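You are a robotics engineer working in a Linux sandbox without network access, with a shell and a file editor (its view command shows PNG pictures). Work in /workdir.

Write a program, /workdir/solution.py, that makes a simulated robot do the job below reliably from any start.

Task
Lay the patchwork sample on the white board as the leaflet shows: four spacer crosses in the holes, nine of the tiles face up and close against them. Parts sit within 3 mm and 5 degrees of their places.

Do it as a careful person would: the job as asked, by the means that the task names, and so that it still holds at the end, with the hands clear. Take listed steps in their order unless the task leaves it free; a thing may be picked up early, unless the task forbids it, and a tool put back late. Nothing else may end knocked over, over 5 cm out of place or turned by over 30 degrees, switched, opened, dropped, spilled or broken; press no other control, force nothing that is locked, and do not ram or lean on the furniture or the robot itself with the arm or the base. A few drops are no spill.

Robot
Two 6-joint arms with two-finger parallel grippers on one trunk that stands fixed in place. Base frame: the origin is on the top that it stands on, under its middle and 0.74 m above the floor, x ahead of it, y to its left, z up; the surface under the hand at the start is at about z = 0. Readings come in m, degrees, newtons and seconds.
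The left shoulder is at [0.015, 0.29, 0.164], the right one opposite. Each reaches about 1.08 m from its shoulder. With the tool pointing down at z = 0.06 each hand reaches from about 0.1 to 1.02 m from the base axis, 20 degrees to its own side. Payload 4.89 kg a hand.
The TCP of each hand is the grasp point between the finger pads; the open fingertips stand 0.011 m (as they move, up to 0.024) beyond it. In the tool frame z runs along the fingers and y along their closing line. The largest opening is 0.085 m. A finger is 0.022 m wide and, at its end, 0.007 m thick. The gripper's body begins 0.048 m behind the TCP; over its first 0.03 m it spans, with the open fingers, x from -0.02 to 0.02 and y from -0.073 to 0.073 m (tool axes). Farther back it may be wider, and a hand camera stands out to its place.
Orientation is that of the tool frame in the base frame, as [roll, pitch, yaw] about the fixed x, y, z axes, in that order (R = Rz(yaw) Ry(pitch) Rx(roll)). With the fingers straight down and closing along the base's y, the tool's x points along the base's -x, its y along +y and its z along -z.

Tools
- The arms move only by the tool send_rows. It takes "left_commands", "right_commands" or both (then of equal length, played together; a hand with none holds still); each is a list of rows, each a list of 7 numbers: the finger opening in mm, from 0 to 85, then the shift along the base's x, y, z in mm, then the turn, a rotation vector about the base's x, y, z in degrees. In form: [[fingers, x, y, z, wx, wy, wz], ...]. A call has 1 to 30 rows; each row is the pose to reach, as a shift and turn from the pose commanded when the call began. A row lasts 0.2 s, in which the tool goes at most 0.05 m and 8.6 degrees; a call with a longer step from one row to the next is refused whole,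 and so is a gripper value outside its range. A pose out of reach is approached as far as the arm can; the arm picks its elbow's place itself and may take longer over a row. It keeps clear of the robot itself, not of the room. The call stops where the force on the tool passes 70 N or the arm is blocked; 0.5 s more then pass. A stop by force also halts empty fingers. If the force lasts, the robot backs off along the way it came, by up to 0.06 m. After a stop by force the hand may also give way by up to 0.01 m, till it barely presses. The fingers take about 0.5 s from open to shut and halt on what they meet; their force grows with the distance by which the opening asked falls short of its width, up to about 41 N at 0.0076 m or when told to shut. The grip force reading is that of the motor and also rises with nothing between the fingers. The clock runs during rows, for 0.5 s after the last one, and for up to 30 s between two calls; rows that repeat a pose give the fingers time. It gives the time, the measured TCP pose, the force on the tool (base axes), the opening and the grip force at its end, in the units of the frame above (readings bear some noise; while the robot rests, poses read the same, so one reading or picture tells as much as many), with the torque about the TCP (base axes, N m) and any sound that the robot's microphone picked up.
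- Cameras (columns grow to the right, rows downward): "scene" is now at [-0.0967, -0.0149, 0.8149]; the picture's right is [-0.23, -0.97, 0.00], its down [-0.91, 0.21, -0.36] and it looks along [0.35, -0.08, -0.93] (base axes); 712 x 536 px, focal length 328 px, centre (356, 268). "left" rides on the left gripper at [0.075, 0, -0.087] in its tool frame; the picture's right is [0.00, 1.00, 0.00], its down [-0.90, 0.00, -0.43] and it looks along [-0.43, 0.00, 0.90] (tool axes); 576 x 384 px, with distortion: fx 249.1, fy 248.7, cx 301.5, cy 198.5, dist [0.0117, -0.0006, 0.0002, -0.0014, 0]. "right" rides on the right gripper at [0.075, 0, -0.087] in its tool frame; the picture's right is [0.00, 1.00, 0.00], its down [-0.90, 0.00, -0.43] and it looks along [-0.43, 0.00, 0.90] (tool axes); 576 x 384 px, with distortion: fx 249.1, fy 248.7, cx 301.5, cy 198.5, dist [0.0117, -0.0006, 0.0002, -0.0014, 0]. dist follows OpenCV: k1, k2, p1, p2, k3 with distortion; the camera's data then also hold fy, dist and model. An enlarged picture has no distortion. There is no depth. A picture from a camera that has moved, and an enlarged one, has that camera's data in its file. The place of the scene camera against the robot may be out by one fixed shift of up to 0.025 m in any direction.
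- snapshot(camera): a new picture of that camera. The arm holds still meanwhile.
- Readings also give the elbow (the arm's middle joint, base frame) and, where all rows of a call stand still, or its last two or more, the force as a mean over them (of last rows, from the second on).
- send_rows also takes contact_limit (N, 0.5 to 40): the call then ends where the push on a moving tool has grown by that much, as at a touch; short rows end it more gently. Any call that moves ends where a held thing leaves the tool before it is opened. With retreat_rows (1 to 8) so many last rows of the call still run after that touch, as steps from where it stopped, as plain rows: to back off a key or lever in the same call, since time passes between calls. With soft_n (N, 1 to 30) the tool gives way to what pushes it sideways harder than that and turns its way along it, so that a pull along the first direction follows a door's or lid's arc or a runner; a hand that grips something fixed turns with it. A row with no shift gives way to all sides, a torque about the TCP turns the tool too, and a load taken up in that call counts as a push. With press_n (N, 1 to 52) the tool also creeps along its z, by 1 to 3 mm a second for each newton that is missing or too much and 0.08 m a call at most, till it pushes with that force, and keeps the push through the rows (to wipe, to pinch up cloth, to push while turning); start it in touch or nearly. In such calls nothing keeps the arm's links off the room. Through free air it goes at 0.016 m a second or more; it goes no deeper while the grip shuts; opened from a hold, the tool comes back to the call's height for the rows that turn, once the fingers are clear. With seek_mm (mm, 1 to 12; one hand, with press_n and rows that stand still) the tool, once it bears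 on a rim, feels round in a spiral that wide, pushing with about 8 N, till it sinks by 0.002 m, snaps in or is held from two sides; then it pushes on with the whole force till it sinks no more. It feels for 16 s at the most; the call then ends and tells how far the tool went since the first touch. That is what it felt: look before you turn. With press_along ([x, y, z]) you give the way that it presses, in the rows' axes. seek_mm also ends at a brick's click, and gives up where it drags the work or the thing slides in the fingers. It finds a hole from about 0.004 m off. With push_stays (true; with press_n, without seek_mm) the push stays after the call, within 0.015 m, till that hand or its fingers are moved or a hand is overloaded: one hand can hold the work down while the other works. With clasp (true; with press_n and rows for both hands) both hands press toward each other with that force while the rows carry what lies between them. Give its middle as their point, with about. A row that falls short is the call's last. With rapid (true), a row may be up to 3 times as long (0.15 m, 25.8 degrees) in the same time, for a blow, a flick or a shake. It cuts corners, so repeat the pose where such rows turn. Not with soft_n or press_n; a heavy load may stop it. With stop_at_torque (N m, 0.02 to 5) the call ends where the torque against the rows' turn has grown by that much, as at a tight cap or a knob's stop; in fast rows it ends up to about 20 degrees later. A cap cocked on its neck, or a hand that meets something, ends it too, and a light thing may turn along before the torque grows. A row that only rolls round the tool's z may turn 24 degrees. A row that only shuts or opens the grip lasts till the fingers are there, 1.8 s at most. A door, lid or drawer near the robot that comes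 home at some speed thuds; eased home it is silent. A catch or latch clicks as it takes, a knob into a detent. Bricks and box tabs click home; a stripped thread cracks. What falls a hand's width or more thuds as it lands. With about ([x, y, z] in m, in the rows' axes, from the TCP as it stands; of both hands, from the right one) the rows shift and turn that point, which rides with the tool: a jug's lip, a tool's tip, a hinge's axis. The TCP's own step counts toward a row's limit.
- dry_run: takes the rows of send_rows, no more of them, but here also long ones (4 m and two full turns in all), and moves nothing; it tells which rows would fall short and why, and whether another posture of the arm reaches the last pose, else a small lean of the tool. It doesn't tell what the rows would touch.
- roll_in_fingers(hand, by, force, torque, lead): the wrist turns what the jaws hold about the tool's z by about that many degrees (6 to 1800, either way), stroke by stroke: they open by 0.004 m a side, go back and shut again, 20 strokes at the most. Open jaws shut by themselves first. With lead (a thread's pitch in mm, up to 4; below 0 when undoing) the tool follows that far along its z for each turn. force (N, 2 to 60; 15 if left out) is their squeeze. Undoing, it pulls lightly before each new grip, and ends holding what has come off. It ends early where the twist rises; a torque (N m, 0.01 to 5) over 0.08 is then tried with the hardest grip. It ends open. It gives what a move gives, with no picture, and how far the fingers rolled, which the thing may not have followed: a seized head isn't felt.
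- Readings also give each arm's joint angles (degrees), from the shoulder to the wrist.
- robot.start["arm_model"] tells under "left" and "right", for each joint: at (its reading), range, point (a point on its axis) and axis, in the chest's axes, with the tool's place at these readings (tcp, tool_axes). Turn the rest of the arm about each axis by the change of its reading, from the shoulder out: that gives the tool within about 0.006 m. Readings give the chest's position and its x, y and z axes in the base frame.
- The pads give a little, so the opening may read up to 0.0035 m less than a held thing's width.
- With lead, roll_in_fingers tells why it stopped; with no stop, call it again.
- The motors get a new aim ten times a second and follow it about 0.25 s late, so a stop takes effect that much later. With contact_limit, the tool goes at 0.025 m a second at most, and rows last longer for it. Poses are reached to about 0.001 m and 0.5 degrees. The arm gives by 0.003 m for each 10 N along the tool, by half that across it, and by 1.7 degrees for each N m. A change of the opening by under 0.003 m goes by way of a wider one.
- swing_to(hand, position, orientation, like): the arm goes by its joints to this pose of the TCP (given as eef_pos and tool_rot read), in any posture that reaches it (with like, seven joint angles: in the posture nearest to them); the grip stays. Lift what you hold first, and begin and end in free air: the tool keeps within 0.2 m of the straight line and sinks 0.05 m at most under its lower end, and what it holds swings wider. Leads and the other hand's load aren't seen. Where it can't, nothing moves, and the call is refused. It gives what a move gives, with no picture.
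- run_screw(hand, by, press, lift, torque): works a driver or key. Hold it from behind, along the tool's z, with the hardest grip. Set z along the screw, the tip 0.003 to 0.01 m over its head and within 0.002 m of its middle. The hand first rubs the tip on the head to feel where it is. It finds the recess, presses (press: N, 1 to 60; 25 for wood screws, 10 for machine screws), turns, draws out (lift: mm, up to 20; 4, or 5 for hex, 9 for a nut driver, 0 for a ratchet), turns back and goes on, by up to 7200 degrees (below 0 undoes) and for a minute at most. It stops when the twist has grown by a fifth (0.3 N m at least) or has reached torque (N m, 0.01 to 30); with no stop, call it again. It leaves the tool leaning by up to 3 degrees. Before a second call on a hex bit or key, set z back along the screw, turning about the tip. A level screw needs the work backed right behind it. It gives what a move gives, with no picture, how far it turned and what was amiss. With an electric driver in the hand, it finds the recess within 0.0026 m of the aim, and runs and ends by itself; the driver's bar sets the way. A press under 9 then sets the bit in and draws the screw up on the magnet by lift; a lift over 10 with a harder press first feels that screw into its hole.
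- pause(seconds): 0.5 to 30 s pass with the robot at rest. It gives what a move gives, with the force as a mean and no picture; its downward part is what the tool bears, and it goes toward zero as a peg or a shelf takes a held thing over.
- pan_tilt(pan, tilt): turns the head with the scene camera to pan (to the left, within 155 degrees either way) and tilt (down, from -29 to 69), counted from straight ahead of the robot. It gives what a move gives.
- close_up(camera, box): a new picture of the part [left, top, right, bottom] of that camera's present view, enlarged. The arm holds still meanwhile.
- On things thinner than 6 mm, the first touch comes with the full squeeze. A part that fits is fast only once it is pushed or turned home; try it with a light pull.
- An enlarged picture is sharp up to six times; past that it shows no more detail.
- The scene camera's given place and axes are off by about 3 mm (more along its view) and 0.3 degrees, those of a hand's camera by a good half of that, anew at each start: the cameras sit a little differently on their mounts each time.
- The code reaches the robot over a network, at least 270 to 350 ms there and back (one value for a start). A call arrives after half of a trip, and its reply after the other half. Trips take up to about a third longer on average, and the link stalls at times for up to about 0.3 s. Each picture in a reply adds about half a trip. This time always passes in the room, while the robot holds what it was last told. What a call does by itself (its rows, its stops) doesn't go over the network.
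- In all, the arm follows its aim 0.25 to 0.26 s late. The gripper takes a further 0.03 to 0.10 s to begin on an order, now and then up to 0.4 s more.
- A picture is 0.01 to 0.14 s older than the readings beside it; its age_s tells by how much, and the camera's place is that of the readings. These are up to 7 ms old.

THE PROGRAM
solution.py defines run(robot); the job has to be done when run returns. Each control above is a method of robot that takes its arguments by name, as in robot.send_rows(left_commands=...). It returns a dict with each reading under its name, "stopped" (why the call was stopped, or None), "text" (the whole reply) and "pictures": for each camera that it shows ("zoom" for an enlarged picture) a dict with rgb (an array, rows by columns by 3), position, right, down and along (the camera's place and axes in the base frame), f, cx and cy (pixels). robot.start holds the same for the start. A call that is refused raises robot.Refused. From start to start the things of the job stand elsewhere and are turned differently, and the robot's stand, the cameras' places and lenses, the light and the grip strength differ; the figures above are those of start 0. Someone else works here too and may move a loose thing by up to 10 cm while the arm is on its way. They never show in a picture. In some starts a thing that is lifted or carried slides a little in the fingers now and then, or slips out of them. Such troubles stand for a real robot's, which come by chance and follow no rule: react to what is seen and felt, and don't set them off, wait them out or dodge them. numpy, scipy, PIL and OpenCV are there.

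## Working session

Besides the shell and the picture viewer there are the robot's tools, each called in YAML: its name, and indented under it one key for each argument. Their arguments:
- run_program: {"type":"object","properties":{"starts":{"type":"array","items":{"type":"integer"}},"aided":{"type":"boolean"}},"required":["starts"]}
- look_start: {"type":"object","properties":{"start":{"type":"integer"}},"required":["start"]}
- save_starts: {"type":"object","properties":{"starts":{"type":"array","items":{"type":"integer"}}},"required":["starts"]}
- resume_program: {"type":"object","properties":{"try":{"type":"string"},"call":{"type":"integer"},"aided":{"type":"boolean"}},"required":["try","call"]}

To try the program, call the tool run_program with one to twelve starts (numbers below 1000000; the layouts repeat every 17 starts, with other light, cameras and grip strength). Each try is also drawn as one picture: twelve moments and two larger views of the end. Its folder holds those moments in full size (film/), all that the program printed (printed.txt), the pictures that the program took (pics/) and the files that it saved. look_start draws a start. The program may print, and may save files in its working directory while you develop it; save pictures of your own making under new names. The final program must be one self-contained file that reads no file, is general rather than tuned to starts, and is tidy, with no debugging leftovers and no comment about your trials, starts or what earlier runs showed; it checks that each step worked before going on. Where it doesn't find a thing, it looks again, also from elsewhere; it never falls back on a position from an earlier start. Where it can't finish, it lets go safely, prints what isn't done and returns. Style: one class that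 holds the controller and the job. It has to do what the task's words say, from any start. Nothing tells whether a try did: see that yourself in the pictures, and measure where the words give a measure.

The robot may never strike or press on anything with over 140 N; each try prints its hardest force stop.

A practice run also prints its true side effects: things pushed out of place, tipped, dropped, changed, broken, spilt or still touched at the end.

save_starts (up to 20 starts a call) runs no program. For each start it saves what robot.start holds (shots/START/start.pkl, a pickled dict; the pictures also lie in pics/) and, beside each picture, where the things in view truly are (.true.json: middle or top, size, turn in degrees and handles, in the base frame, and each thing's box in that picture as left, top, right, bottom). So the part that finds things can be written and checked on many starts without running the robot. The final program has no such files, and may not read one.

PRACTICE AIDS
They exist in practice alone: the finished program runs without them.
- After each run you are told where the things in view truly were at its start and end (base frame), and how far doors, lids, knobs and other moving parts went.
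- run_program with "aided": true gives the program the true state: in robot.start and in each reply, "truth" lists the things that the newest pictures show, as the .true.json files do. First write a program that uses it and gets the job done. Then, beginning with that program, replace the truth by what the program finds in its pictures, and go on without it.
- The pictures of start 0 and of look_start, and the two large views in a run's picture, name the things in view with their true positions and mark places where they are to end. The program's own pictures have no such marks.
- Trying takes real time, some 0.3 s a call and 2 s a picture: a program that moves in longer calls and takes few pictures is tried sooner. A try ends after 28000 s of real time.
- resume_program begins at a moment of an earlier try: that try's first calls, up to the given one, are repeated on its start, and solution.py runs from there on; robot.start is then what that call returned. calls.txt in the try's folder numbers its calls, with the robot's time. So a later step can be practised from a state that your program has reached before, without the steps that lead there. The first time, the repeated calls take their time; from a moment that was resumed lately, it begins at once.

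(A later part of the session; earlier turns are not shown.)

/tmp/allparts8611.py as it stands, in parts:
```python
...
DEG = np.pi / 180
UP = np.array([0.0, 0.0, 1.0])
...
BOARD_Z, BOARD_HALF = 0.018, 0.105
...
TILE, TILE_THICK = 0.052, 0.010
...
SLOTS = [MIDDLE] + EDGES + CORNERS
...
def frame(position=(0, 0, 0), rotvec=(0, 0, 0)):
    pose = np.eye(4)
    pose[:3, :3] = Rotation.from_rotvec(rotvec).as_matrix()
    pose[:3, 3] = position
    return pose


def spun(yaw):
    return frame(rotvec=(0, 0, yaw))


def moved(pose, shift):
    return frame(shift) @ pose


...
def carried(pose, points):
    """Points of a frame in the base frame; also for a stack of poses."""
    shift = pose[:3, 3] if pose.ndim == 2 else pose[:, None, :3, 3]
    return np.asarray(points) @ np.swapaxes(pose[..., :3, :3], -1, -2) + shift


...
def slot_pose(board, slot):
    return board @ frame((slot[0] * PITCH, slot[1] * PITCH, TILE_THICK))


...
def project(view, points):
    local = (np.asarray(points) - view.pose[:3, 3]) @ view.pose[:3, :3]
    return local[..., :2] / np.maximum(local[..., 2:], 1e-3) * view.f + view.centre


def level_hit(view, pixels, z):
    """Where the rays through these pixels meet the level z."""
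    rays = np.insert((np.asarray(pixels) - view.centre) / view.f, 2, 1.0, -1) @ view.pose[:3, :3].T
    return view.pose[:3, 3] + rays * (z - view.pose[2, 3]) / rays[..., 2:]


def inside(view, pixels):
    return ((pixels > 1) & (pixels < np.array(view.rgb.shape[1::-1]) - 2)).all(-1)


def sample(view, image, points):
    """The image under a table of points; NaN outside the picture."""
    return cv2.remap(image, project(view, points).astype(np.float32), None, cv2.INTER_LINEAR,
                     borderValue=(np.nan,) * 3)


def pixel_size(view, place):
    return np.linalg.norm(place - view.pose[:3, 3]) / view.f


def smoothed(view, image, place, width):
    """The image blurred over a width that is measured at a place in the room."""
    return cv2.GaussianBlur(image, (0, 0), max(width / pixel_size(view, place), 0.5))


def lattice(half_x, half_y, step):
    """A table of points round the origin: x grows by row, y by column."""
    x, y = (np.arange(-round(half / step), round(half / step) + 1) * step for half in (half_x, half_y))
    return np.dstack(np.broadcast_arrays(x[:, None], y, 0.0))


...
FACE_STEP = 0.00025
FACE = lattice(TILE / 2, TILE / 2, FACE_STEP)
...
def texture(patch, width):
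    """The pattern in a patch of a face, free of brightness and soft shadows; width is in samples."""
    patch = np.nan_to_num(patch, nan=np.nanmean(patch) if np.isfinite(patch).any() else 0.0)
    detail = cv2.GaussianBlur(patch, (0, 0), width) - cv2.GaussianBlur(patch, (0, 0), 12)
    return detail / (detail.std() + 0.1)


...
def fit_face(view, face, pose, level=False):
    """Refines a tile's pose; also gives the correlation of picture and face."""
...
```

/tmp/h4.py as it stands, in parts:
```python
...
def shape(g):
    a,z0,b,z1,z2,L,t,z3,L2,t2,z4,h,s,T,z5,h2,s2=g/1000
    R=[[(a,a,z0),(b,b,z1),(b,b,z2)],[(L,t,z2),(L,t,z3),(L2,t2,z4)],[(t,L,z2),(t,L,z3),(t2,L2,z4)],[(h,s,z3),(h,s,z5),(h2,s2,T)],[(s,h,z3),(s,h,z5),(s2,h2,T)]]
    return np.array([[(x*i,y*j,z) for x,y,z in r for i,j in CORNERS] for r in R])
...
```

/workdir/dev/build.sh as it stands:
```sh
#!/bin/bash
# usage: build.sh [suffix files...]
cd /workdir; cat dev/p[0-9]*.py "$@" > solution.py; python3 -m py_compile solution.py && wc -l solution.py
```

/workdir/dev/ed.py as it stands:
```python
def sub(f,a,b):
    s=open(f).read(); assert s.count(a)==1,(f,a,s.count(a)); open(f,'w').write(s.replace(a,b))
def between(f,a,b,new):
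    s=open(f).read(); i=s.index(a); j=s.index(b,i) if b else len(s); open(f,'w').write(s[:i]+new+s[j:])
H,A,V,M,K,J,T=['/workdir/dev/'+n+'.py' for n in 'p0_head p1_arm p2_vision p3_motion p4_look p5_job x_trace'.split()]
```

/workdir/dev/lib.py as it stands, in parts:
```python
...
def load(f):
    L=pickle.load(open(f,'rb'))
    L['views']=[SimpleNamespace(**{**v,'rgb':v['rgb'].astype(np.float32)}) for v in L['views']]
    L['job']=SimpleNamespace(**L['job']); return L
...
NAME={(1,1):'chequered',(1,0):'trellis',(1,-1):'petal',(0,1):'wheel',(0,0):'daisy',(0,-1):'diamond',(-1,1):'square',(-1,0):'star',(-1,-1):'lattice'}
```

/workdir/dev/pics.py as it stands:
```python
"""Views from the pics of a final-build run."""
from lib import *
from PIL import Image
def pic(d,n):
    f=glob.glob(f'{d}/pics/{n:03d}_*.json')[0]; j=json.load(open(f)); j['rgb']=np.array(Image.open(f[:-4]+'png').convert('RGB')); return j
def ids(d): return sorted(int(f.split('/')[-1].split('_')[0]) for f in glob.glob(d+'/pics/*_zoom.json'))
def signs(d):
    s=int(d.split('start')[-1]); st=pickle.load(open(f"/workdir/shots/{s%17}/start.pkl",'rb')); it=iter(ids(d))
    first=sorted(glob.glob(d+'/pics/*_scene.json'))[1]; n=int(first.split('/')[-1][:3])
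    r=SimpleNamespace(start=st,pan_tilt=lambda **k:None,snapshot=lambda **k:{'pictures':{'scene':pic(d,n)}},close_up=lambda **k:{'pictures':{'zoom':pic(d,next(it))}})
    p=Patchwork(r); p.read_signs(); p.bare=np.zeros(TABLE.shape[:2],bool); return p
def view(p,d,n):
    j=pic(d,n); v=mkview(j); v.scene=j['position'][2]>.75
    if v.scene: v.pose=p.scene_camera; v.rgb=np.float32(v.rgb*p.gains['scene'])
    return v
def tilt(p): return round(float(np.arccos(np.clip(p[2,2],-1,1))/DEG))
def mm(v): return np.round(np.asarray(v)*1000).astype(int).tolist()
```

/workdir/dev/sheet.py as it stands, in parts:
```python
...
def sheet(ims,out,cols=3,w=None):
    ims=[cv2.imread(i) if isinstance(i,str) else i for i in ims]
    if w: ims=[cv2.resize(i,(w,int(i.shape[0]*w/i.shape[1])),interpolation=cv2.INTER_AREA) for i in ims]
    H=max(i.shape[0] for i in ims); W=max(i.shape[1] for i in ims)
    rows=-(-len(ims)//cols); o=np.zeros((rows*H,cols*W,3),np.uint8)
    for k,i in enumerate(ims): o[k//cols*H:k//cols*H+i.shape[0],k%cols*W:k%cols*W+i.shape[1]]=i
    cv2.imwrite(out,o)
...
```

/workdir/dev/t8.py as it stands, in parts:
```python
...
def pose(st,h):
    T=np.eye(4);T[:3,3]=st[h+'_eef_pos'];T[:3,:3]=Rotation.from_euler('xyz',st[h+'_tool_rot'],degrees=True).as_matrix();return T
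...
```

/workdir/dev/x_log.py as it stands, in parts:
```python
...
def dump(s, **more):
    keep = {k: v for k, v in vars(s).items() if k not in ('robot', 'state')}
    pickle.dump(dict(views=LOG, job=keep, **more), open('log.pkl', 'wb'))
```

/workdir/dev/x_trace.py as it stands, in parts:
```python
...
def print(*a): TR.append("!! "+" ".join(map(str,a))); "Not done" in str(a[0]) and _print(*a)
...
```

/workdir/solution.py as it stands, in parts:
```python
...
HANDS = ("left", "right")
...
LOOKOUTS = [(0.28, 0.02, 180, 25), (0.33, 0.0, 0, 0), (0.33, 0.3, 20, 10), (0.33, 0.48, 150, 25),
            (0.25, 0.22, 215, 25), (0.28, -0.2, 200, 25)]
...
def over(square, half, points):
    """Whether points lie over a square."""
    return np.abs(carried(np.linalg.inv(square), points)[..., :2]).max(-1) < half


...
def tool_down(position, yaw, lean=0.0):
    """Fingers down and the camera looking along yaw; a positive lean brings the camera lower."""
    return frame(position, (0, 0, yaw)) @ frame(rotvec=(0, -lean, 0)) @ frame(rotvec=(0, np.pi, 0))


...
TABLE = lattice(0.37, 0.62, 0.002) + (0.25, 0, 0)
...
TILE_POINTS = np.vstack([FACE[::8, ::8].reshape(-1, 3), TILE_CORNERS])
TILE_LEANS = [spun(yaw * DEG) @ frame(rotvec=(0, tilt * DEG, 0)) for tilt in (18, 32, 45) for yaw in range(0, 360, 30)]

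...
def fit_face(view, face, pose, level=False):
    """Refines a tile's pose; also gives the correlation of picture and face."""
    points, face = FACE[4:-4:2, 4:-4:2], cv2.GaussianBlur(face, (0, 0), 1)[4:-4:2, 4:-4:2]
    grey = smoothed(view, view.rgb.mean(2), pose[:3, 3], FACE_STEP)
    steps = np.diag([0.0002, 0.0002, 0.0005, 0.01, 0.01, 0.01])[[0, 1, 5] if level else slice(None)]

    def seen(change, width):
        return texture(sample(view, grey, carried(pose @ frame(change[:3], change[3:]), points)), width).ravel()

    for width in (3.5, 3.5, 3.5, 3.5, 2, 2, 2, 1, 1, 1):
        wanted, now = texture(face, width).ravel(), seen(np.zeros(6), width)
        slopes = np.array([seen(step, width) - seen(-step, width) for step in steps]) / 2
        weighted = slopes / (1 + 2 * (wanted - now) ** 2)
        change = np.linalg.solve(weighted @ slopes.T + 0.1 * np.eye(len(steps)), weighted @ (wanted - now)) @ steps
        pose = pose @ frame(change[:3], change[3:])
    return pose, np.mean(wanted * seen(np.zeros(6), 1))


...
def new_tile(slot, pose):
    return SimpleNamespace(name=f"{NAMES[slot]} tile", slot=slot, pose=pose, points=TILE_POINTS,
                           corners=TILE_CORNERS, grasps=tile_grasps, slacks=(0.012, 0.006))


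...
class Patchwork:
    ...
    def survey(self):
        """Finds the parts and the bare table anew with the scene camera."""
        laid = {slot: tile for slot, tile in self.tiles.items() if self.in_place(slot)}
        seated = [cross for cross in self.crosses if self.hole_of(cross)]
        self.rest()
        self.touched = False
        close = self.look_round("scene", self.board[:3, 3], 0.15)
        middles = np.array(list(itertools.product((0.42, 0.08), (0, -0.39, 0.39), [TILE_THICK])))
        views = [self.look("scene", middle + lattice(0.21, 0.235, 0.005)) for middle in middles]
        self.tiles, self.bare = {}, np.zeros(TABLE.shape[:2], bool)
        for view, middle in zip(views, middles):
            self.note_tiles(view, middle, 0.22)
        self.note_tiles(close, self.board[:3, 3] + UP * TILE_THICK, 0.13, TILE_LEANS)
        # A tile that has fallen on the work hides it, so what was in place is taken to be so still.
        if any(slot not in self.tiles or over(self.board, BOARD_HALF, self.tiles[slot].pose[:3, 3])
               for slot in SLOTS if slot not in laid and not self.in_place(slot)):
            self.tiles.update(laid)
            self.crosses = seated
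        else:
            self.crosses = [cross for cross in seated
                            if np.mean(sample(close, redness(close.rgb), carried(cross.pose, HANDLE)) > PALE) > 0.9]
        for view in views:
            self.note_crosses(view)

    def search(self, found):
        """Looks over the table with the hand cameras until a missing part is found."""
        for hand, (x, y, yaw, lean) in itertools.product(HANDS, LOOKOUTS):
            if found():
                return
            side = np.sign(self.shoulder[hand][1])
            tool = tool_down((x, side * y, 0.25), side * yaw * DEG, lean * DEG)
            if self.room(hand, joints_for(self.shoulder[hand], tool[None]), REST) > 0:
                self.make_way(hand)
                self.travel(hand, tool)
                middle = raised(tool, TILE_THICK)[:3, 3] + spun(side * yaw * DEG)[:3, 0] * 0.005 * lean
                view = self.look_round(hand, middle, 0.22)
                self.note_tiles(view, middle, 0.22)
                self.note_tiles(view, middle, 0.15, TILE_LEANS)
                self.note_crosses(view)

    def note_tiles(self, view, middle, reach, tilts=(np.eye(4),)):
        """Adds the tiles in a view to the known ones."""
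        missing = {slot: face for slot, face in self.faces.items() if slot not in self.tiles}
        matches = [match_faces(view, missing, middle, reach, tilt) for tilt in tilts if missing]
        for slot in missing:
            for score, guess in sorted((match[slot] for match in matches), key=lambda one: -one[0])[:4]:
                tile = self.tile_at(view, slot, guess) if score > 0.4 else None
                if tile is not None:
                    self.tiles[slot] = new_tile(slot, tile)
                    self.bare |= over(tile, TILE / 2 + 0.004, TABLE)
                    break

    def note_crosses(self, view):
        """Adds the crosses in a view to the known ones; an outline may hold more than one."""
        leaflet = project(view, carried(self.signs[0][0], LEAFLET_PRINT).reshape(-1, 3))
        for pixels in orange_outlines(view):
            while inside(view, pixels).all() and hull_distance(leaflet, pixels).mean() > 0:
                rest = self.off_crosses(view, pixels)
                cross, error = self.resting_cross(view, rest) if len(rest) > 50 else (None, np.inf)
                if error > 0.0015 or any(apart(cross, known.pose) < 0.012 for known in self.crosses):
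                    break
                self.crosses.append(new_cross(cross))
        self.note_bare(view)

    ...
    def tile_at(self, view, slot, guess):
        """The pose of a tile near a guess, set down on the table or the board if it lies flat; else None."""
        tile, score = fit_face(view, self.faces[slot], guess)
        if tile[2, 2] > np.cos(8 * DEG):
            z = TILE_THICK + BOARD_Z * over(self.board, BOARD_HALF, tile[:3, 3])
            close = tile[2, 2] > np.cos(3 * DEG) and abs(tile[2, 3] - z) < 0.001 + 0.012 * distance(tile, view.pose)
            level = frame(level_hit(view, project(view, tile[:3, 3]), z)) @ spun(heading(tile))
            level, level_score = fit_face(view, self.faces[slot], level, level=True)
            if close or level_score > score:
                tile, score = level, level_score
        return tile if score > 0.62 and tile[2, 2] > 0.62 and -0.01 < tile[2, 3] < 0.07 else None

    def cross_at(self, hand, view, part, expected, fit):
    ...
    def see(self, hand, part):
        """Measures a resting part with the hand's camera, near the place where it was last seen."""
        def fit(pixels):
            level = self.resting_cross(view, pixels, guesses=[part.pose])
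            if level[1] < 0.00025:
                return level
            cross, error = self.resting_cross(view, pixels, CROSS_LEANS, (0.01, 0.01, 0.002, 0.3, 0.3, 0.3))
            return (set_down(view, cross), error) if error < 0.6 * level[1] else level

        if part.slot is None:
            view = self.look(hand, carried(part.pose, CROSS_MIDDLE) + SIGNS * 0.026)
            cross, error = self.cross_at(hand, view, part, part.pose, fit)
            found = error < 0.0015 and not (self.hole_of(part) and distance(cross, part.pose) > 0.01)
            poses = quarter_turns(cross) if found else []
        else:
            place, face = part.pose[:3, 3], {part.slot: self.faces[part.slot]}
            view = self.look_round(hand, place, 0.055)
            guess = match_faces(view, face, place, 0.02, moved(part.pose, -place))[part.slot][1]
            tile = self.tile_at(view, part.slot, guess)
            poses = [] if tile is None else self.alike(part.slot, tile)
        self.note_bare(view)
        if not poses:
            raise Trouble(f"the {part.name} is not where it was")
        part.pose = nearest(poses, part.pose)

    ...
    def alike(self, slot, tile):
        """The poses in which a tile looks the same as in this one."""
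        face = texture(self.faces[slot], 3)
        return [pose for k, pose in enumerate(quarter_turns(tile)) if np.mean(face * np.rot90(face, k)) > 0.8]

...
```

View /workdir/view/a.png

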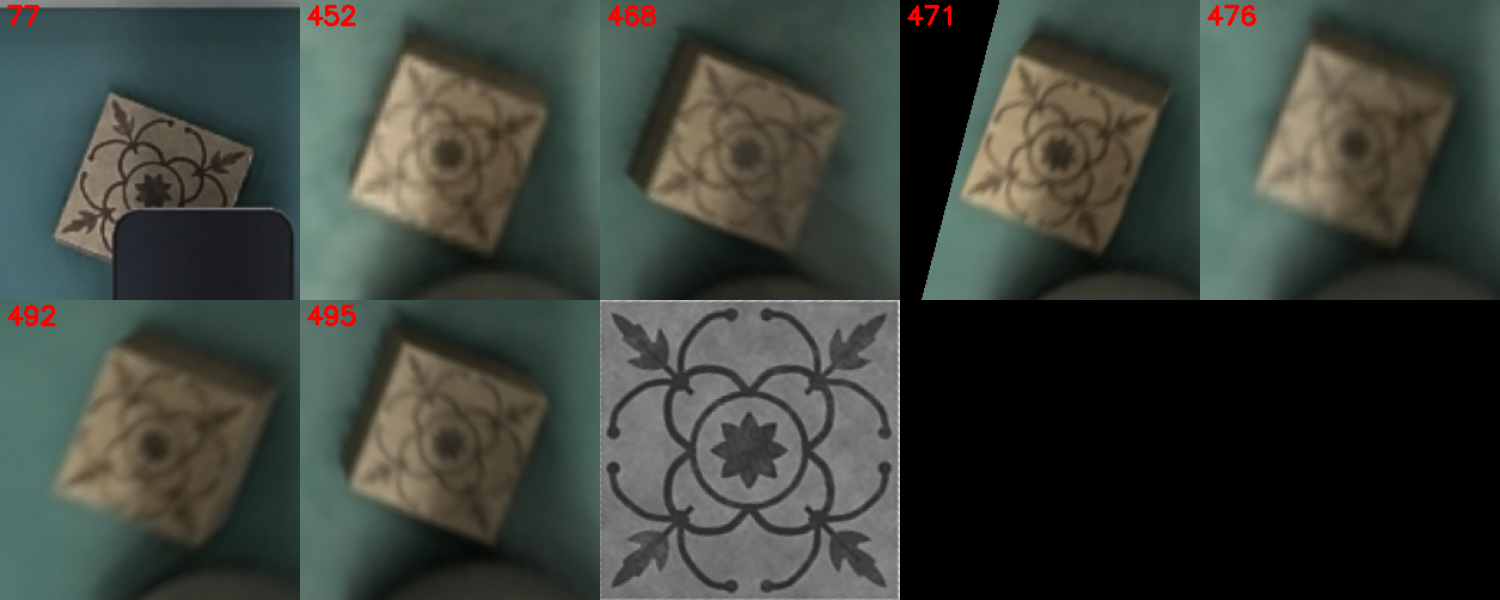

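```bash
cd /workdir; cat > /tmp/mk.py <<'E'
import sys; sys.path.insert(0,'/workdir/dev')
from pics import *
cases=[]
def add(tag,v,middle,reach,faces,tiles):
    tr={}
    for s,pos in tiles.items():
        c=project(v,pos)
        if inside(v,project(v,pos+lattice(.02,.02,.02))).all():
            h=level_hit(v,c,middle[2])
            if np.linalg.norm(h-middle)<reach: tr[s]=h
    if tr:
        w=SimpleNamespace(rgb=v.rgb.mean(2,keepdims=True).astype(np.float16),pose=v.pose,f=v.f,centre=v.centre)
        cases.append(dict(tag=tag,view=w,middle=middle,reach=reach,faces=faces,true=tr))
d='runs/020_start206'; p=signs(d)
tiles={s:slot_pose(frame((.27,.05,BOARD_Z)),s)[:3,3] for s in SLOTS[:6]}
tiles.update({(1,-1):np.array([.1,.017,.01]),(-1,1):np.array([.227,-.236,.01]),(-1,-1):np.array([.396,.308,.01])})
for n in ids(d):
    v=view(p,d,n)
    if 450<n<500 and not v.scene and v.pose[2,3]>.2:
        add(f'look{n}',v,level_hit(v,np.array(v.rgb.shape[1::-1])/2,.01),.22,p.faces,tiles)
add('scene77',view(p,d,77),np.array([.08,0,.01]),.22,p.faces,{(1,-1):np.array([.087,.016,.01])})
seen=set()
for f in sorted(glob.glob('runs/01[6789]_start*/first.pkl')):
    r=f[:-10]; s=int(r.split('start')[-1])
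    if s%17 in seen and s%17 not in (2,5,11,1): continue
    seen.add(s%17); J=pickle.load(open(f,'rb')); V=pickle.load(open(r+'/log.pkl','rb'))['views']
    V=[SimpleNamespace(**{**v,'rgb':v['rgb'].astype(np.float32)}) for v in V if 'survey' in v['by']][1:7] if len(V)<400 else []
    for v,m in zip(V,np.array(list(itertools.product((0.42, 0.08), (0, -0.39, 0.39), [TILE_THICK])))):
        if m[1]==0 and (m[0]<.1 or s%2): add(f's{s}',v,m,.22,J['faces'],{k:t.pose[:3,3] for k,t in J['tiles'].items()})
pickle.dump(cases,open('/tmp/cases.pkl','wb')); print(len(cases),sum(len(c['true']) for c in cases))
E
OMP_NUM_THREADS=1 python3 /tmp/mk.py
cat > /tmp/ex.py <<'E'
import sys; sys.path.insert(0,'/workdir/dev')
from lib import *
cv2.setNumThreads(1)
cases=pickle.load(open('/tmp/cases.pkl','rb')); step=5*FACE_STEP
G=lambda im,s:cv2.GaussianBlur(im,(0,0),s)
def relief(im,hp,loc,floor):
    l=np.log(im+8); d=l-G(l,hp); return d/np.sqrt(G(d*d,loc)+floor**2)
def variant(name):
    if name=='old': return None
    return tuple(map(float,name.split(',')))
for name in sys.argv[1:]:
    par=variant(name); R=[]; t=time.time()
    for c in cases:
        v=c['view']; middle=c['middle']; grey=smoothed(v,v.rgb[...,0].astype(np.float32),middle,(.6 if par is None else par[3])*step)
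        if par is None: small={s:G(c['faces'][s],3)[9:-9:5,9:-9:5].copy() for s in c['true']}
        else:
            small={s:relief(G(c['faces'][s],5*par[3])[4:-4:5,4:-4:5],*par[:3])[1:-1,1:-1].copy() for s in c['true']}
            small={s:(f-f.mean())/f.std()/f.size for s,f in small.items()}
        points=lattice(c['reach']+TILE/2,c['reach']+TILE/2,step); grain=np.random.default_rng(0).normal(0,3,points.shape[:2]).astype(np.float32)
        best={s:[-1,-1] for s in small}
        for yaw in np.arange(0,180 if (1,1) in small else 90,5)*DEG:
            places=middle+points@spun(yaw)[:3,:3].T; plan=np.nan_to_num(sample(v,grey,places))
            plan=plan+grain if par is None else relief(plan,*par[:3])
            for s,f in small.items():
                m=cv2.matchTemplate(plan,f,cv2.TM_CCOEFF_NORMED if par is None else cv2.TM_CCORR)
                q=(c['true'][s]-middle)@spun(yaw)[:3,:3]/step; r0,c0=np.round(q[:2]+(len(m)-1)/2).astype(int)
                box=np.s_[max(r0-14,0):r0+15,max(c0-14,0):c0+15]
                best[s][0]=max(best[s][0],m[box].max(initial=-1)); m[box]=-1; best[s][1]=max(best[s][1],m.max())
        R+=[(c['tag'],s,*b) for s,b in best.items()]
    for kind in ('l','s'):
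        A=np.array([r[2:] for r in R if r[0][0]==kind])
        print(name,kind,len(A),'true pct',np.percentile(A[:,0],[0,10,50]).round(2),'false',np.percentile(A[:,1],[50,90,100]).round(2),'lost',(A[:,0]<A[:,1]).sum(),'ratio',np.percentile(A[:,0]/A[:,1],[5,25,50]).round(2))
    print('   petal',' '.join(f"{r[2]:.2f}/{r[3]:.2f}" for r in R if r[1]==(1,-1) and r[0][:2] in('lo','sc')),f'{time.time()-t:.0f}s',flush=True)
E
(OMP_NUM_THREADS=1 python3 /tmp/ex.py old 2.5,4,0.01,0.6 4,6,0.01,0.6 2.5,8,0.01,0.6 > /tmp/o1.txt 2>&1 & OMP_NUM_THREADS=1 python3 /tmp/ex.py 2.5,4,0.03,0.6 1.6,4,0.01,0.6 2.5,4,0.01,0.9 4,3,0.02,0.6 > /tmp/o2.txt 2>&1; wait; cat /tmp/o1.txt /tmp/o2.txt)
```

```text
47 104
old l 35 true pct [0.2  0.48 0.86] false [0.52 0.59 0.61] lost 3 ratio [0.89 1.47 1.64]
old s 69 true pct [0.27 0.85 0.93] false [0.54 0.66 0.74] lost 1 ratio [1.37 1.46 1.61]
   petal 0.25/0.33 0.31/0.33 0.20/0.32 0.30/0.26 0.27/0.34 17s
2.5,4,0.01,0.6 l 35 true pct [0.47 0.52 0.62] false [0.26 0.47 0.66] lost 0 ratio [1.36 2.1  2.26]
2.5,4,0.01,0.6 s 69 true pct [0.55 0.73 0.8 ] false [0.33 0.62 0.71] lost 0 ratio [1.5  1.68 2.27]
   petal 0.61/0.23 0.53/0.24 0.53/0.24 0.61/0.23 0.55/0.27 16s
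4,6,0.01,0.6 l 35 true pct [0.44 0.49 0.67] false [0.32 0.46 0.68] lost 0 ratio [1.4  1.73 1.97]
4,6,0.01,0.6 s 69 true pct [0.56 0.74 0.82] false [0.39 0.66 0.78] lost 0 ratio [1.49 1.63 2.02]
   petal 0.59/0.24 0.50/0.29 0.53/0.25 0.63/0.25 0.56/0.31 17s
2.5,8,0.01,0.6 l 35 true pct [0.33 0.4  0.59] false [0.27 0.48 0.7 ] lost 0 ratio [1.36 1.77 1.93]
2.5,8,0.01,0.6 s 69 true pct [0.6  0.75 0.84] false [0.33 0.66 0.76] lost 0 ratio [1.49 1.69 2.21]
   petal 0.63/0.23 0.51/0.27 0.55/0.24 0.64/0.23 0.60/0.28 17s
2.5,4,0.03,0.6 l 35 true pct [0.43 0.49 0.6 ] false [0.25 0.47 0.65] lost 0 ratio [1.36 2.11 2.18]
2.5,4,0.03,0.6 s 69 true pct [0.54 0.71 0.78] false [0.32 0.61 0.7 ] lost 0 ratio [1.49 1.68 2.27]
   petal 0.58/0.22 0.49/0.23 0.50/0.23 0.56/0.22 0.54/0.27 16s
1.6,4,0.01,0.6 l 35 true pct [0.41 0.46 0.56] false [0.23 0.46 0.62] lost 0 ratio [1.34 2.07 2.24]
1.6,4,0.01,0.6 s 69 true pct [0.54 0.7  0.78] false [0.29 0.56 0.66] lost 0 ratio [1.52 1.84 2.64]
   petal 0.60/0.21 0.51/0.21 0.50/0.22 0.56/0.21 0.54/0.20 16s
2.5,4,0.01,0.9 l 35 true pct [0.51 0.56 0.66] false [0.29 0.49 0.68] lost 0 ratio [1.37 1.98 2.21]
2.5,4,0.01,0.9 s 69 true pct [0.56 0.74 0.81] false [0.36 0.65 0.77] lost 0 ratio [1.47 1.59 2.13]
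   petal 0.62/0.28 0.51/0.29 0.56/0.28 0.62/0.27 0.56/0.32 17s
4,3,0.02,0.6 l 35 true pct [0.49 0.52 0.68] false [0.31 0.47 0.65] lost 0 ratio [1.4  1.88 2.2 ]
4,3,0.02,0.6 s 69 true pct [0.53 0.74 0.78] false [0.35 0.63 0.73] lost 0 ratio [1.5  1.6  2.12]
   petal 0.58/0.24 0.52/0.27 0.51/0.25 0.59/0.24 0.53/0.30 15s
```

```bash
cd /workdir/dev; cat > /tmp/e.py <<'E'
from ed import *
between(V,'def match_faces(','def fit_face(','''def relief(image):
    """The fine pattern of an image at an even contrast, whatever the light and shade."""
    levels = np.log(np.nan_to_num(image) + 8)
    detail = levels - cv2.GaussianBlur(levels, (0, 0), 2.5)
    return detail / np.sqrt(cv2.GaussianBlur(detail ** 2, (0, 0), 4) + 0.0001)


def match_faces(view, faces, middle, reach, tilt=np.eye(4)):
    """For each face, a score and the pose at this tilt and within reach of middle where the picture is most like it."""
    step = 5 * FACE_STEP
    grey = smoothed(view, view.rgb.mean(2), middle, 0.7 * step)
    small = {slot: relief(cv2.GaussianBlur(face, (0, 0), 3.5)[4:-4:5, 4:-4:5])[1:-1, 1:-1]
             for slot, face in faces.items()}
    small = {slot: (face - face.mean()) / face.std() / face.size for slot, face in small.items()}
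    points = lattice(reach + TILE / 2, reach + TILE / 2, step)
    sight = middle - view.pose[:3, 3]
    flatten = np.eye(3) - np.outer(sight, UP) / sight[2]
    best = {slot: (-1.0, None) for slot in faces}
    for yaw in np.arange(0, 180, 5) * DEG:
        turned = tilt @ spun(yaw)
        places = middle + points @ (flatten @ turned[:3, :3]).T
        plan = relief(sample(view, grey, places))
        for slot, face in small.items():
            _, score, _, (column, row) = cv2.minMaxLoc(cv2.matchTemplate(plan, face, cv2.TM_CCORR))
            if score > best[slot][0]:
                best[slot] = score, moved(turned, places[row + len(face) // 2, column + len(face) // 2])
    return best


''')
E
PYTHONPATH=. python3 /tmp/e.py; cd ..
cat > /tmp/ex2.py <<'E'
import sys; sys.path.insert(0,'/workdir/dev')
from pics import *
cv2.setNumThreads(1)
cases=pickle.load(open('/tmp/cases.pkl','rb'))
def scores(v,face,pose):
    points, f = FACE[4:-4:2, 4:-4:2], cv2.GaussianBlur(face, (0, 0), 1)[4:-4:2, 4:-4:2]
    grey = smoothed(v, v.rgb.mean(2), pose[:3, 3], FACE_STEP); s=sample(v,grey,carried(pose,points))
    w=max(1,pixel_size(v,pose[:3,3])/.0006)
    a,b=(relief(cv2.GaussianBlur(np.nan_to_num(x),(0,0),1.75)[::2,::2]) for x in (s,f))
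    return np.mean(texture(s,1)*texture(f,1)), np.mean(texture(s,1)*texture(f,w)), np.corrcoef(a.ravel(),b.ravel())[0,1]
T,F=[],[]
for c in cases[int(sys.argv[1])::2]:
    v=c['view']; v.rgb=v.rgb.astype(np.float32)
    for s,(sc,g) in match_faces(v,c['faces'],c['middle'],c['reach']).items():
        t,_=fit_face(v,c['faces'][s],g); true=s in c['true'] and np.linalg.norm(g[:3,3]-c['true'][s])<.02
        if s in c['true'] and not true: print('missed',c['tag'],s)
        (T if true else F).append((c['tag'],NAME[s],sc,*scores(v,c['faces'][s],t),mm(t[:3,3]),tilt(t)))
pickle.dump((T,F),open(f'/tmp/tf{sys.argv[1]}.pkl','wb'))
E
(OMP_NUM_THREADS=1 python3 /tmp/ex2.py 0 & OMP_NUM_THREADS=1 python3 /tmp/ex2.py 1; wait); python3 - <<'E'
import pickle,numpy as np
T,F=[sum((pickle.load(open(f'/tmp/tf{k}.pkl','rb'))[i] for k in (0,1)),[]) for i in (0,1)]
f=lambda r:print(r[0],r[1],*(f'{x:.2f}' for x in r[2:6]),*r[6:])
print(len(T),len(F)); print('weakest true'); [f(r) for r in sorted(T,key=lambda r:r[3])[:12]]
print('strongest other'); [f(r) for r in sorted(F,key=lambda r:-r[3])[:45]]
E
```

```text
104 319
weakest true
look476 petal 0.55 0.66 0.82 0.74 [96, 16, 5] 0
look492 daisy 0.50 0.70 0.79 0.78 [269, 53, 24] 0
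s57 trellis 0.60 0.70 0.70 0.72 [316, -193, 8] 1
scene77 petal 0.55 0.71 0.71 0.72 [86, 16, 7] 2
look492 petal 0.62 0.72 0.86 0.79 [99, 18, 8] 0
look452 petal 0.63 0.73 0.86 0.83 [92, 18, 4] 0
look468 petal 0.53 0.77 0.88 0.86 [94, 14, 5] 0
look452 daisy 0.53 0.78 0.82 0.90 [265, 51, 24] 0
look476 daisy 0.49 0.79 0.85 0.89 [270, 49, 26] 0
look468 daisy 0.53 0.80 0.84 0.89 [265, 48, 24] 0
look468 diamond 0.62 0.82 0.89 0.90 [264, -10, 22] 0
look480 daisy 0.59 0.83 0.87 0.92 [271, 50, 25] 1
strongest other
s46 chequered 0.99 0.99 0.99 1.00 [211, 188, 12] 0
s37 chequered 0.97 0.99 0.99 1.00 [256, 184, 10] 0
s90 trellis 0.81 0.99 0.99 1.00 [215, -221, 11] 0
s37 chequered 0.95 0.99 0.99 0.99 [256, 184, 10] 0
s37 trellis 0.80 0.99 0.99 1.00 [301, -202, 10] 0
s73 trellis 0.76 0.99 0.99 1.00 [215, -221, 10] 0
s39 trellis 0.76 0.99 0.99 1.00 [215, -221, 11] 0
scene77 wheel 0.85 0.99 0.99 1.00 [122, -198, 9] 0
s57 wheel 0.77 0.99 0.99 1.00 [101, -246, 12] 0
s50 petal 0.85 0.99 0.98 1.00 [209, -196, 13] 0
s49 daisy 0.72 0.99 0.99 1.00 [273, 174, 10] 0
scene77 chequered 0.92 0.98 0.98 0.99 [4, 117, 9] 0
s57 chequered 0.95 0.98 0.98 0.99 [205, 185, 12] 0
s61 star 0.74 0.97 0.97 0.97 [89, 221, 11] 0
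s35 wheel 0.75 0.96 0.96 0.96 [59, -243, 11] 0
s49 star 0.75 0.96 0.96 0.96 [91, 229, 11] 0
s52 wheel 0.77 0.96 0.96 0.97 [60, -244, 11] 0
s43 wheel 0.72 0.96 0.95 0.97 [201, -251, 10] 0
s58 petal 0.83 0.96 0.95 0.97 [226, -183, 9] 1
s86 wheel 0.75 0.95 0.95 0.93 [59, -243, 12] 0
s58 wheel 0.57 0.93 0.93 0.79 [127, -264, 10] 0
s61 wheel 0.42 0.93 0.93 0.91 [185, -261, 15] 1
s55 lattice 0.70 0.91 0.91 0.83 [470, 245, 10] 0
s48 trellis 0.49 0.91 0.91 0.80 [274, -25, 10] 0
s96 star 0.59 0.91 0.90 0.82 [71, 258, 9] 1
s79 star 0.58 0.91 0.90 0.81 [71, 259, 11] 1
s50 star 0.47 0.90 0.89 0.72 [136, 271, 11] 1
s45 star 0.53 0.89 0.89 0.78 [71, 259, 10] 0
s36 trellis 0.53 0.89 0.90 0.72 [273, -153, 13] 1
s49 daisy 0.47 0.87 0.87 0.71 [273, 174, 11] 0
look476 wheel 0.62 0.85 0.89 0.88 [270, 105, 26] 0
look492 trellis 0.61 0.84 0.91 0.89 [326, 51, 26] 0
s79 lattice 0.57 0.82 0.82 0.72 [390, 244, 9] 0
s45 lattice 0.55 0.80 0.80 0.71 [390, 244, 9] 0
scene77 trellis 0.52 0.75 0.75 0.74 [247, -156, 7] 0
s87 trellis 0.53 0.74 0.74 0.74 [261, -155, 8] 1
s70 trellis 0.55 0.72 0.73 0.73 [261, -155, 9] 1
s35 trellis 0.49 0.72 0.71 0.68 [292, -217, 9] 1
s45 trellis 0.62 0.71 0.71 0.72 [286, -202, 12] 0
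s79 trellis 0.62 0.71 0.71 0.73 [287, -202, 10] 0
s87 petal 0.53 0.69 0.69 0.71 [101, 17, 9] 2
s70 petal 0.53 0.67 0.67 0.67 [100, 17, 12] 2
s35 daisy 0.30 0.66 0.66 0.51 [332, 243, 5] 1
s39 lattice 0.48 0.66 0.66 0.64 [418, 228, 7] 0
s46 wheel 0.69 0.66 0.66 0.72 [77, -254, 5] 0
```

```bash
cd /workdir; python3 - <<'E'
import pickle,numpy as np,glob,sys
sys.path.insert(0,'/workdir/dev')
from lib import *
T,F=[sum((pickle.load(open(f'/tmp/tf{k}.pkl','rb'))[i] for k in (0,1)),[]) for i in (0,1)]
f=lambda r,e:print(r[0],r[1],*(f'{x:.2f}' for x in r[2:6]),*r[6:],'off',round(e))
tr={}
for g in glob.glob('runs/01[6789]_start*/first.pkl'):
    tr['s'+g.split('start')[1].split('/')[0]]={NAME[k]:t.pose[:2,3]*1000 for k,t in pickle.load(open(g,'rb'))['tiles'].items()}
look={NAME[s]:slot_pose(frame((.27,.05,BOARD_Z)),s)[:2,3]*1000 for s in SLOTS[:6]}|{'petal':np.array([100,17]),'square':np.array([227,-236]),'lattice':np.array([396,308])}
R=[]
for r in F:
    t=tr.get(r[0],look if r[0][0]=='l' else None)
    if t is None: continue
    e=np.linalg.norm(t[r[1]]-r[6][:2]) if r[1] in t else -1
    if e>7 or e<0: R.append((r,e))
for r,e in sorted(R,key=lambda x:-x[0][3])[:24]: f(r,e)
print(np.percentile([r[2] for r,e in R],[50,75,90]))
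E
```

```text
s87 trellis 0.53 0.74 0.74 0.74 [261, -155, 8] 1 off 14
s70 trellis 0.55 0.72 0.73 0.73 [261, -155, 9] 1 off 14
s87 petal 0.53 0.69 0.69 0.71 [101, 17, 9] 2 off -1
s70 petal 0.53 0.67 0.67 0.67 [100, 17, 12] 2 off -1
s39 trellis 0.39 0.66 0.66 0.58 [216, -206, 10] 1 off 15
s36 petal 0.45 0.64 0.64 0.65 [101, 17, 9] 1 off -1
look492 chequered 0.43 0.62 0.67 0.48 [320, 89, -8] 3 off 18
look476 chequered 0.42 0.58 0.59 0.49 [299, 108, 23] 2 off 27
look452 chequered 0.41 0.57 0.57 0.49 [295, 107, 25] 1 off 31
s73 trellis 0.35 0.55 0.55 0.54 [231, -207, 9] 1 off 21
s79 trellis 0.32 0.54 0.53 0.51 [256, -212, 8] 2 off 32
s45 trellis 0.31 0.53 0.53 0.50 [255, -212, 9] 1 off 33
s96 trellis 0.30 0.52 0.52 0.48 [257, -212, 8] 4 off 32
look480 square 0.31 0.49 0.51 0.36 [331, 115, -14] 3 off 366
look456 square 0.30 0.48 0.51 0.35 [332, 114, -14] 5 off 365
look492 wheel 0.33 0.47 0.53 0.56 [268, 115, 21] 1 off 9
look471 chequered 0.30 0.44 0.45 0.42 [261, -216, 35] 8 off 328
s52 trellis 0.25 0.43 0.46 0.40 [151, 78, 69] 15 off 326
look452 square 0.33 0.42 0.45 0.32 [165, 51, 6] 5 off 294
s58 trellis 0.26 0.42 0.45 0.40 [103, 127, 69] 20 off 374
s34 trellis 0.25 0.42 0.44 0.39 [91, -70, 71] 15 off 301
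s81 chequered 0.40 0.42 0.42 0.41 [532, 144, 11] 3 off 363
look476 square 0.33 0.42 0.44 0.38 [165, 12, 2] 9 off 256
s35 diamond 0.30 0.41 0.43 0.30 [60, 150, 5] 1 off 358
[0.2702 0.2955 0.3297]
```

```bash
cd /workdir/dev; cat > /tmp/e.py <<'E'
from ed import *
sub(V,'''    return pose, np.mean(wanted * seen(np.zeros(6), 1))
''','''    blur = max(pixel_size(view, pose[:3, 3]) / 0.0006, 1)
    return pose, np.mean(texture(face, blur).ravel() * seen(np.zeros(6), 1))
''')
sub(V,'''TILE_LEANS = [spun''','''TILE_FLAT = [np.eye(4)]
TILE_LEANS = [spun''')
sub(V,'def match_faces(view, faces, middle, reach, tilt=np.eye(4)):','def match_faces(view, faces, middle, reach, tilt):')
sub(V,'''    """For each face, a score and the pose at this tilt and within reach of middle where the picture is most like it."""
''','''    """For each face, the best likeness in the picture at this tilt and within reach of middle, and the pose."""
''')
sub(K,'''        for view, middle in zip(views, middles):
            self.note_tiles(view, middle, 0.22)
        self.note_tiles(close, self.board[:3, 3] + UP * TILE_THICK, 0.13, TILE_LEANS)
''','''        self.note_tiles([(view, middle, 0.22, TILE_FLAT) for view, middle in zip(views, middles)]
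                        + [(close, self.board[:3, 3] + UP * TILE_THICK, 0.13, TILE_LEANS)])
''')
sub(K,'''        for hand, (x, y, yaw, lean) in itertools.product(HANDS, LOOKOUTS):
''','''        for z, hand, (x, y, yaw, lean) in itertools.product((0.25, 0.18), HANDS, LOOKOUTS):
''')
sub(K,'tool_down((x, side * y, 0.25), side','tool_down((x, side * y, z), side')
sub(K,'[:3, 0] * 0.005 * lean','[:3, 0] * z * np.tan(lean * DEG)')
sub(K,'''                self.note_tiles(view, middle, 0.22)
                self.note_tiles(view, middle, 0.15, TILE_LEANS)
''','''                self.note_tiles([(view, middle, 0.22, TILE_FLAT), (view, middle, 0.15, TILE_LEANS)])
''')
between(K,'    def note_tiles(','    def note_crosses(','''    def note_tiles(self, looks):
        """Adds the missing tiles, each where it is seen best. A look is a view, a middle, a reach and the tilts."""
        scores = {slot: 0.0 for slot in SLOTS if slot not in self.tiles}
        for view, middle, reach, tilts in looks:
            wanted = {slot: self.faces[slot] for slot, score in scores.items() if score < 0.85}
            matches = [match_faces(view, wanted, middle, reach, tilt) for tilt in tilts if wanted]
            for slot in wanted:
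                for likeness, guess in sorted((match[slot] for match in matches), key=lambda one: -one[0])[:4]:
                    tile, score = self.tile_at(view, slot, guess) if likeness > 0.3 else (None, 0.0)
                    if score > scores[slot]:
                        scores[slot], self.tiles[slot] = score, new_tile(slot, tile)
        for slot in scores.keys() & self.tiles.keys():
            self.bare |= over(self.tiles[slot].pose, TILE / 2 + 0.004, TABLE)

''')
sub(K,'''        """The pose of a tile near a guess, set down on the table or the board if it lies flat; else None."""
''','''        """The pose of a tile near a guess, set down if it lies flat, and a score that is 0 if it is not there."""
''')
sub(K,'''        return tile if score > 0.62 and tile[2, 2] > 0.62 and -0.01 < tile[2, 3] < 0.07 else None
''','''        return tile, score if score > 0.62 and tile[2, 2] > 0.62 and -0.01 < tile[2, 3] < 0.07 else 0.0
''')
sub(K,'''            tile = self.tile_at(view, part.slot, guess)
            poses = [] if tile is None else self.alike(part.slot, tile)
''','''            tile, score = self.tile_at(view, part.slot, guess)
            poses = self.alike(part.slot, tile) if score else []
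''')
E
PYTHONPATH=. python3 /tmp/e.py; ./build.sh; awk 'length>120{print FILENAME": "FNR": "length}' ../solution.py; cat resee.py; cd ..; for s in 204 206 211 208 212; do echo == $s; cat runs/020_start$s/printed.txt | head -5 | cut -c1-120; awk '{printf "%s:%s ",$1,$4}' runs/020_start$s/calls.txt | tr ' ' '\n' | awk -F: '$2=="close_up"{c++; if(c==7)printf "survey ends #%s; ",$1} $2!="close_up"{c=0}'; echo; done
```

```text
1552 solution.py
from replay import *
for d in sys.argv[1:]:
    p,V,tr=job(d); n=0
    for l in tr:
        m=re.search(r'see v(\d+) cross (\[.*?\]) tilt (\S+) change (\[.*?\]) (\[.*?\])',l)
        if not m: continue
        i=int(m[1]); pos=np.array(eval(m[2]))/1000; ch=np.array(eval(m[4]))/1000; v=V[i]
        mid=level_hit(v,np.array(v.rgb.shape[1::-1])/2,pos[2]+(0.0175 if float(m[3])<45 else -0.003))
        c=new_cross(frame(mid-CROSS_MIDDLE)@spun(0.7)); p.crosses=[c]+[new_cross(seat_pose(p.board,k)) for k in CORNERS if np.linalg.norm((seat_pose(p.board,k)[:3,3]-pos)[:2])>.006 and np.mean(sample(v,redness(v.rgb),carried(seat_pose(p.board,k),HANDLE))>PALE)>.5]
        feed(p,V,i); n+=1
        try:
            p.see('right',c); e=(c.pose[:3,3]-pos)*1000; t=tilt(c.pose)
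            if np.abs(e).max()>0.8 or abs(min(t,180-t)-float(m[3]))>2: print(d[5:],i,'old',mm(pos),m[3],'new',mm(c.pose[:3,3]),t,flush=True)
        except Trouble as e: print(d[5:],i,e,flush=True)
    print(d,n,flush=True)
== 204
Trouble with the far left cross: the fingers are 0 mm apart and do not hold the cross.
Trouble with the middle tile: the left hand was stopped on its way up: stopped in row 7 (left hand): the held thing left
Trouble with the right tile: the right hand was stopped on its way up: stopped in row 7 (right hand): the held thing lef
Trouble with the near right tile: the left arm did not get through: stopped in row 17 (left hand): the held thing left t
survey ends #60; survey ends #104; survey ends #212; survey ends #316; survey ends #547; survey ends #598; 
== 206
Trouble with the far left cross: the fingers are 0 mm apart and do not hold the cross.
Trouble with the far right tile: the far right tile is not seen.
Trouble with the far right tile: the far right tile is not seen.
Trouble with the far right tile: the far right tile is not seen.
Trouble with the far right tile: the far right tile is not seen.
survey ends #60; survey ends #105; survey ends #450; survey ends #501; survey ends #552; survey ends #603; survey ends #654; survey ends #705; survey ends #756; survey ends #807; 
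== 211
Trouble with the far left cross: the fingers are 0 mm apart and do not hold the cross.
survey ends #61; survey ends #131; survey ends #587; 
== 208
Trouble with the left tile: the left hand was stopped on its way down: stopped in row 14 (left hand): the force on the t
survey ends #60; survey ends #248; survey ends #622; 
== 212
Trouble with the far tile: the right arm did not get through: stopped in row 10 (right hand): the held thing left the to
Trouble with the near tile: the right arm did not get through: stopped in row 18 (right hand): the held thing left the t
Trouble with the near left tile: the fingers are 40 mm apart and do not hold the near left tile.
survey ends #60; survey ends #250; survey ends #382; survey ends #564; survey ends #710; 
```

```bash
cd /workdir; cat > dev/pv.py <<'E'
"""pv.py OUT run:call ... : the zoom pictures taken last before that call (final-build runs)."""
import sys,glob,cv2,json
sys.path.insert(0,'/workdir/dev'); from sheet import sheet
ims=[]
for a in sys.argv[2:]:
    r,n,k=a.split(':'); d=glob.glob(f'/workdir/runs/*_start{r}')[-1]
    calls=[int(l.split()[0]) for l in open(d+'/calls.txt') if 'close_up' in l]
    files=sorted(glob.glob(d+'/pics/*_zoom.png'),key=lambda f:int(f.split('/')[-1].split('_')[0]))
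    i=max(j for j,c in enumerate(calls) if c<=int(n))
    for q in k.split(','):
        im=cv2.imread(files[i+int(q)]); cv2.putText(im,f'{r} #{calls[i+int(q)]}',(10,30),0,1,(255,0,0),2); ims.append(im)
sheet(ims,sys.argv[1],min(4,len(ims)),400)
E
python3 dev/pv.py view/a.png 204:97:-1,0,1,2 206:98:-1,0,1,2 211:124:-1,0,1,2 208:241:-1,0,1,6 212:557:-1,0,1,4; sed -n 84,99p runs/020_start204/calls.txt | tr '\n' ';'; echo; sed -n 228,243p runs/020_start208/calls.txt| tr '\n' ';'; echo; sed -n 540,559p runs/020_start212/calls.txt| tr '\n' ';'
```

```text
84 186.0 s pause;85 186.3 s close_up;86 199.2 s send_rows;87 201.2 s send_rows;88 202.5 s pause;89 202.8 s close_up;90 206.4 s send_rows;91 210.0 s send_rows;92 212.9 s send_rows;93 215.1 s send_rows;94 217.3 s send_rows;95 220.0 s send_rows;96 221.2 s send_rows;97 225.7 s send_rows;98 226.0 s close_up;99 226.6 s close_up;
228 487.7 s send_rows;229 489.1 s send_rows;230 491.2 s send_rows;231 493.0 s send_rows;232 494.3 s pause;233 494.6 s close_up;234 498.4 s send_rows;235 501.6 s send_rows;236 502.9 s pause;237 503.2 s close_up;238 505.0 s send_rows;239 508.6 s send_rows;240 510.9 s send_rows;241 516.0 s send_rows;242 516.3 s close_up;243 516.8 s close_up;
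540 1126.7 s send_rows;541 1128.5 s send_rows;542 1130.7 s send_rows;543 1132.1 s send_rows;544 1133.4 s pause;545 1133.6 s close_up;546 1138.1 s send_rows;547 1139.4 s pause;548 1139.7 s close_up;549 1141.4 s send_rows;550 1145.0 s send_rows;551 1146.8 s send_rows;552 1148.6 s send_rows;553 1151.2 s send_rows;554 1153.8 s send_rows;555 1156.4 s send_rows;556 1161.5 s send_rows;557 1162.9 s send_rows;558 1163.2 s close_up;559 1163.6 s close_up;
```

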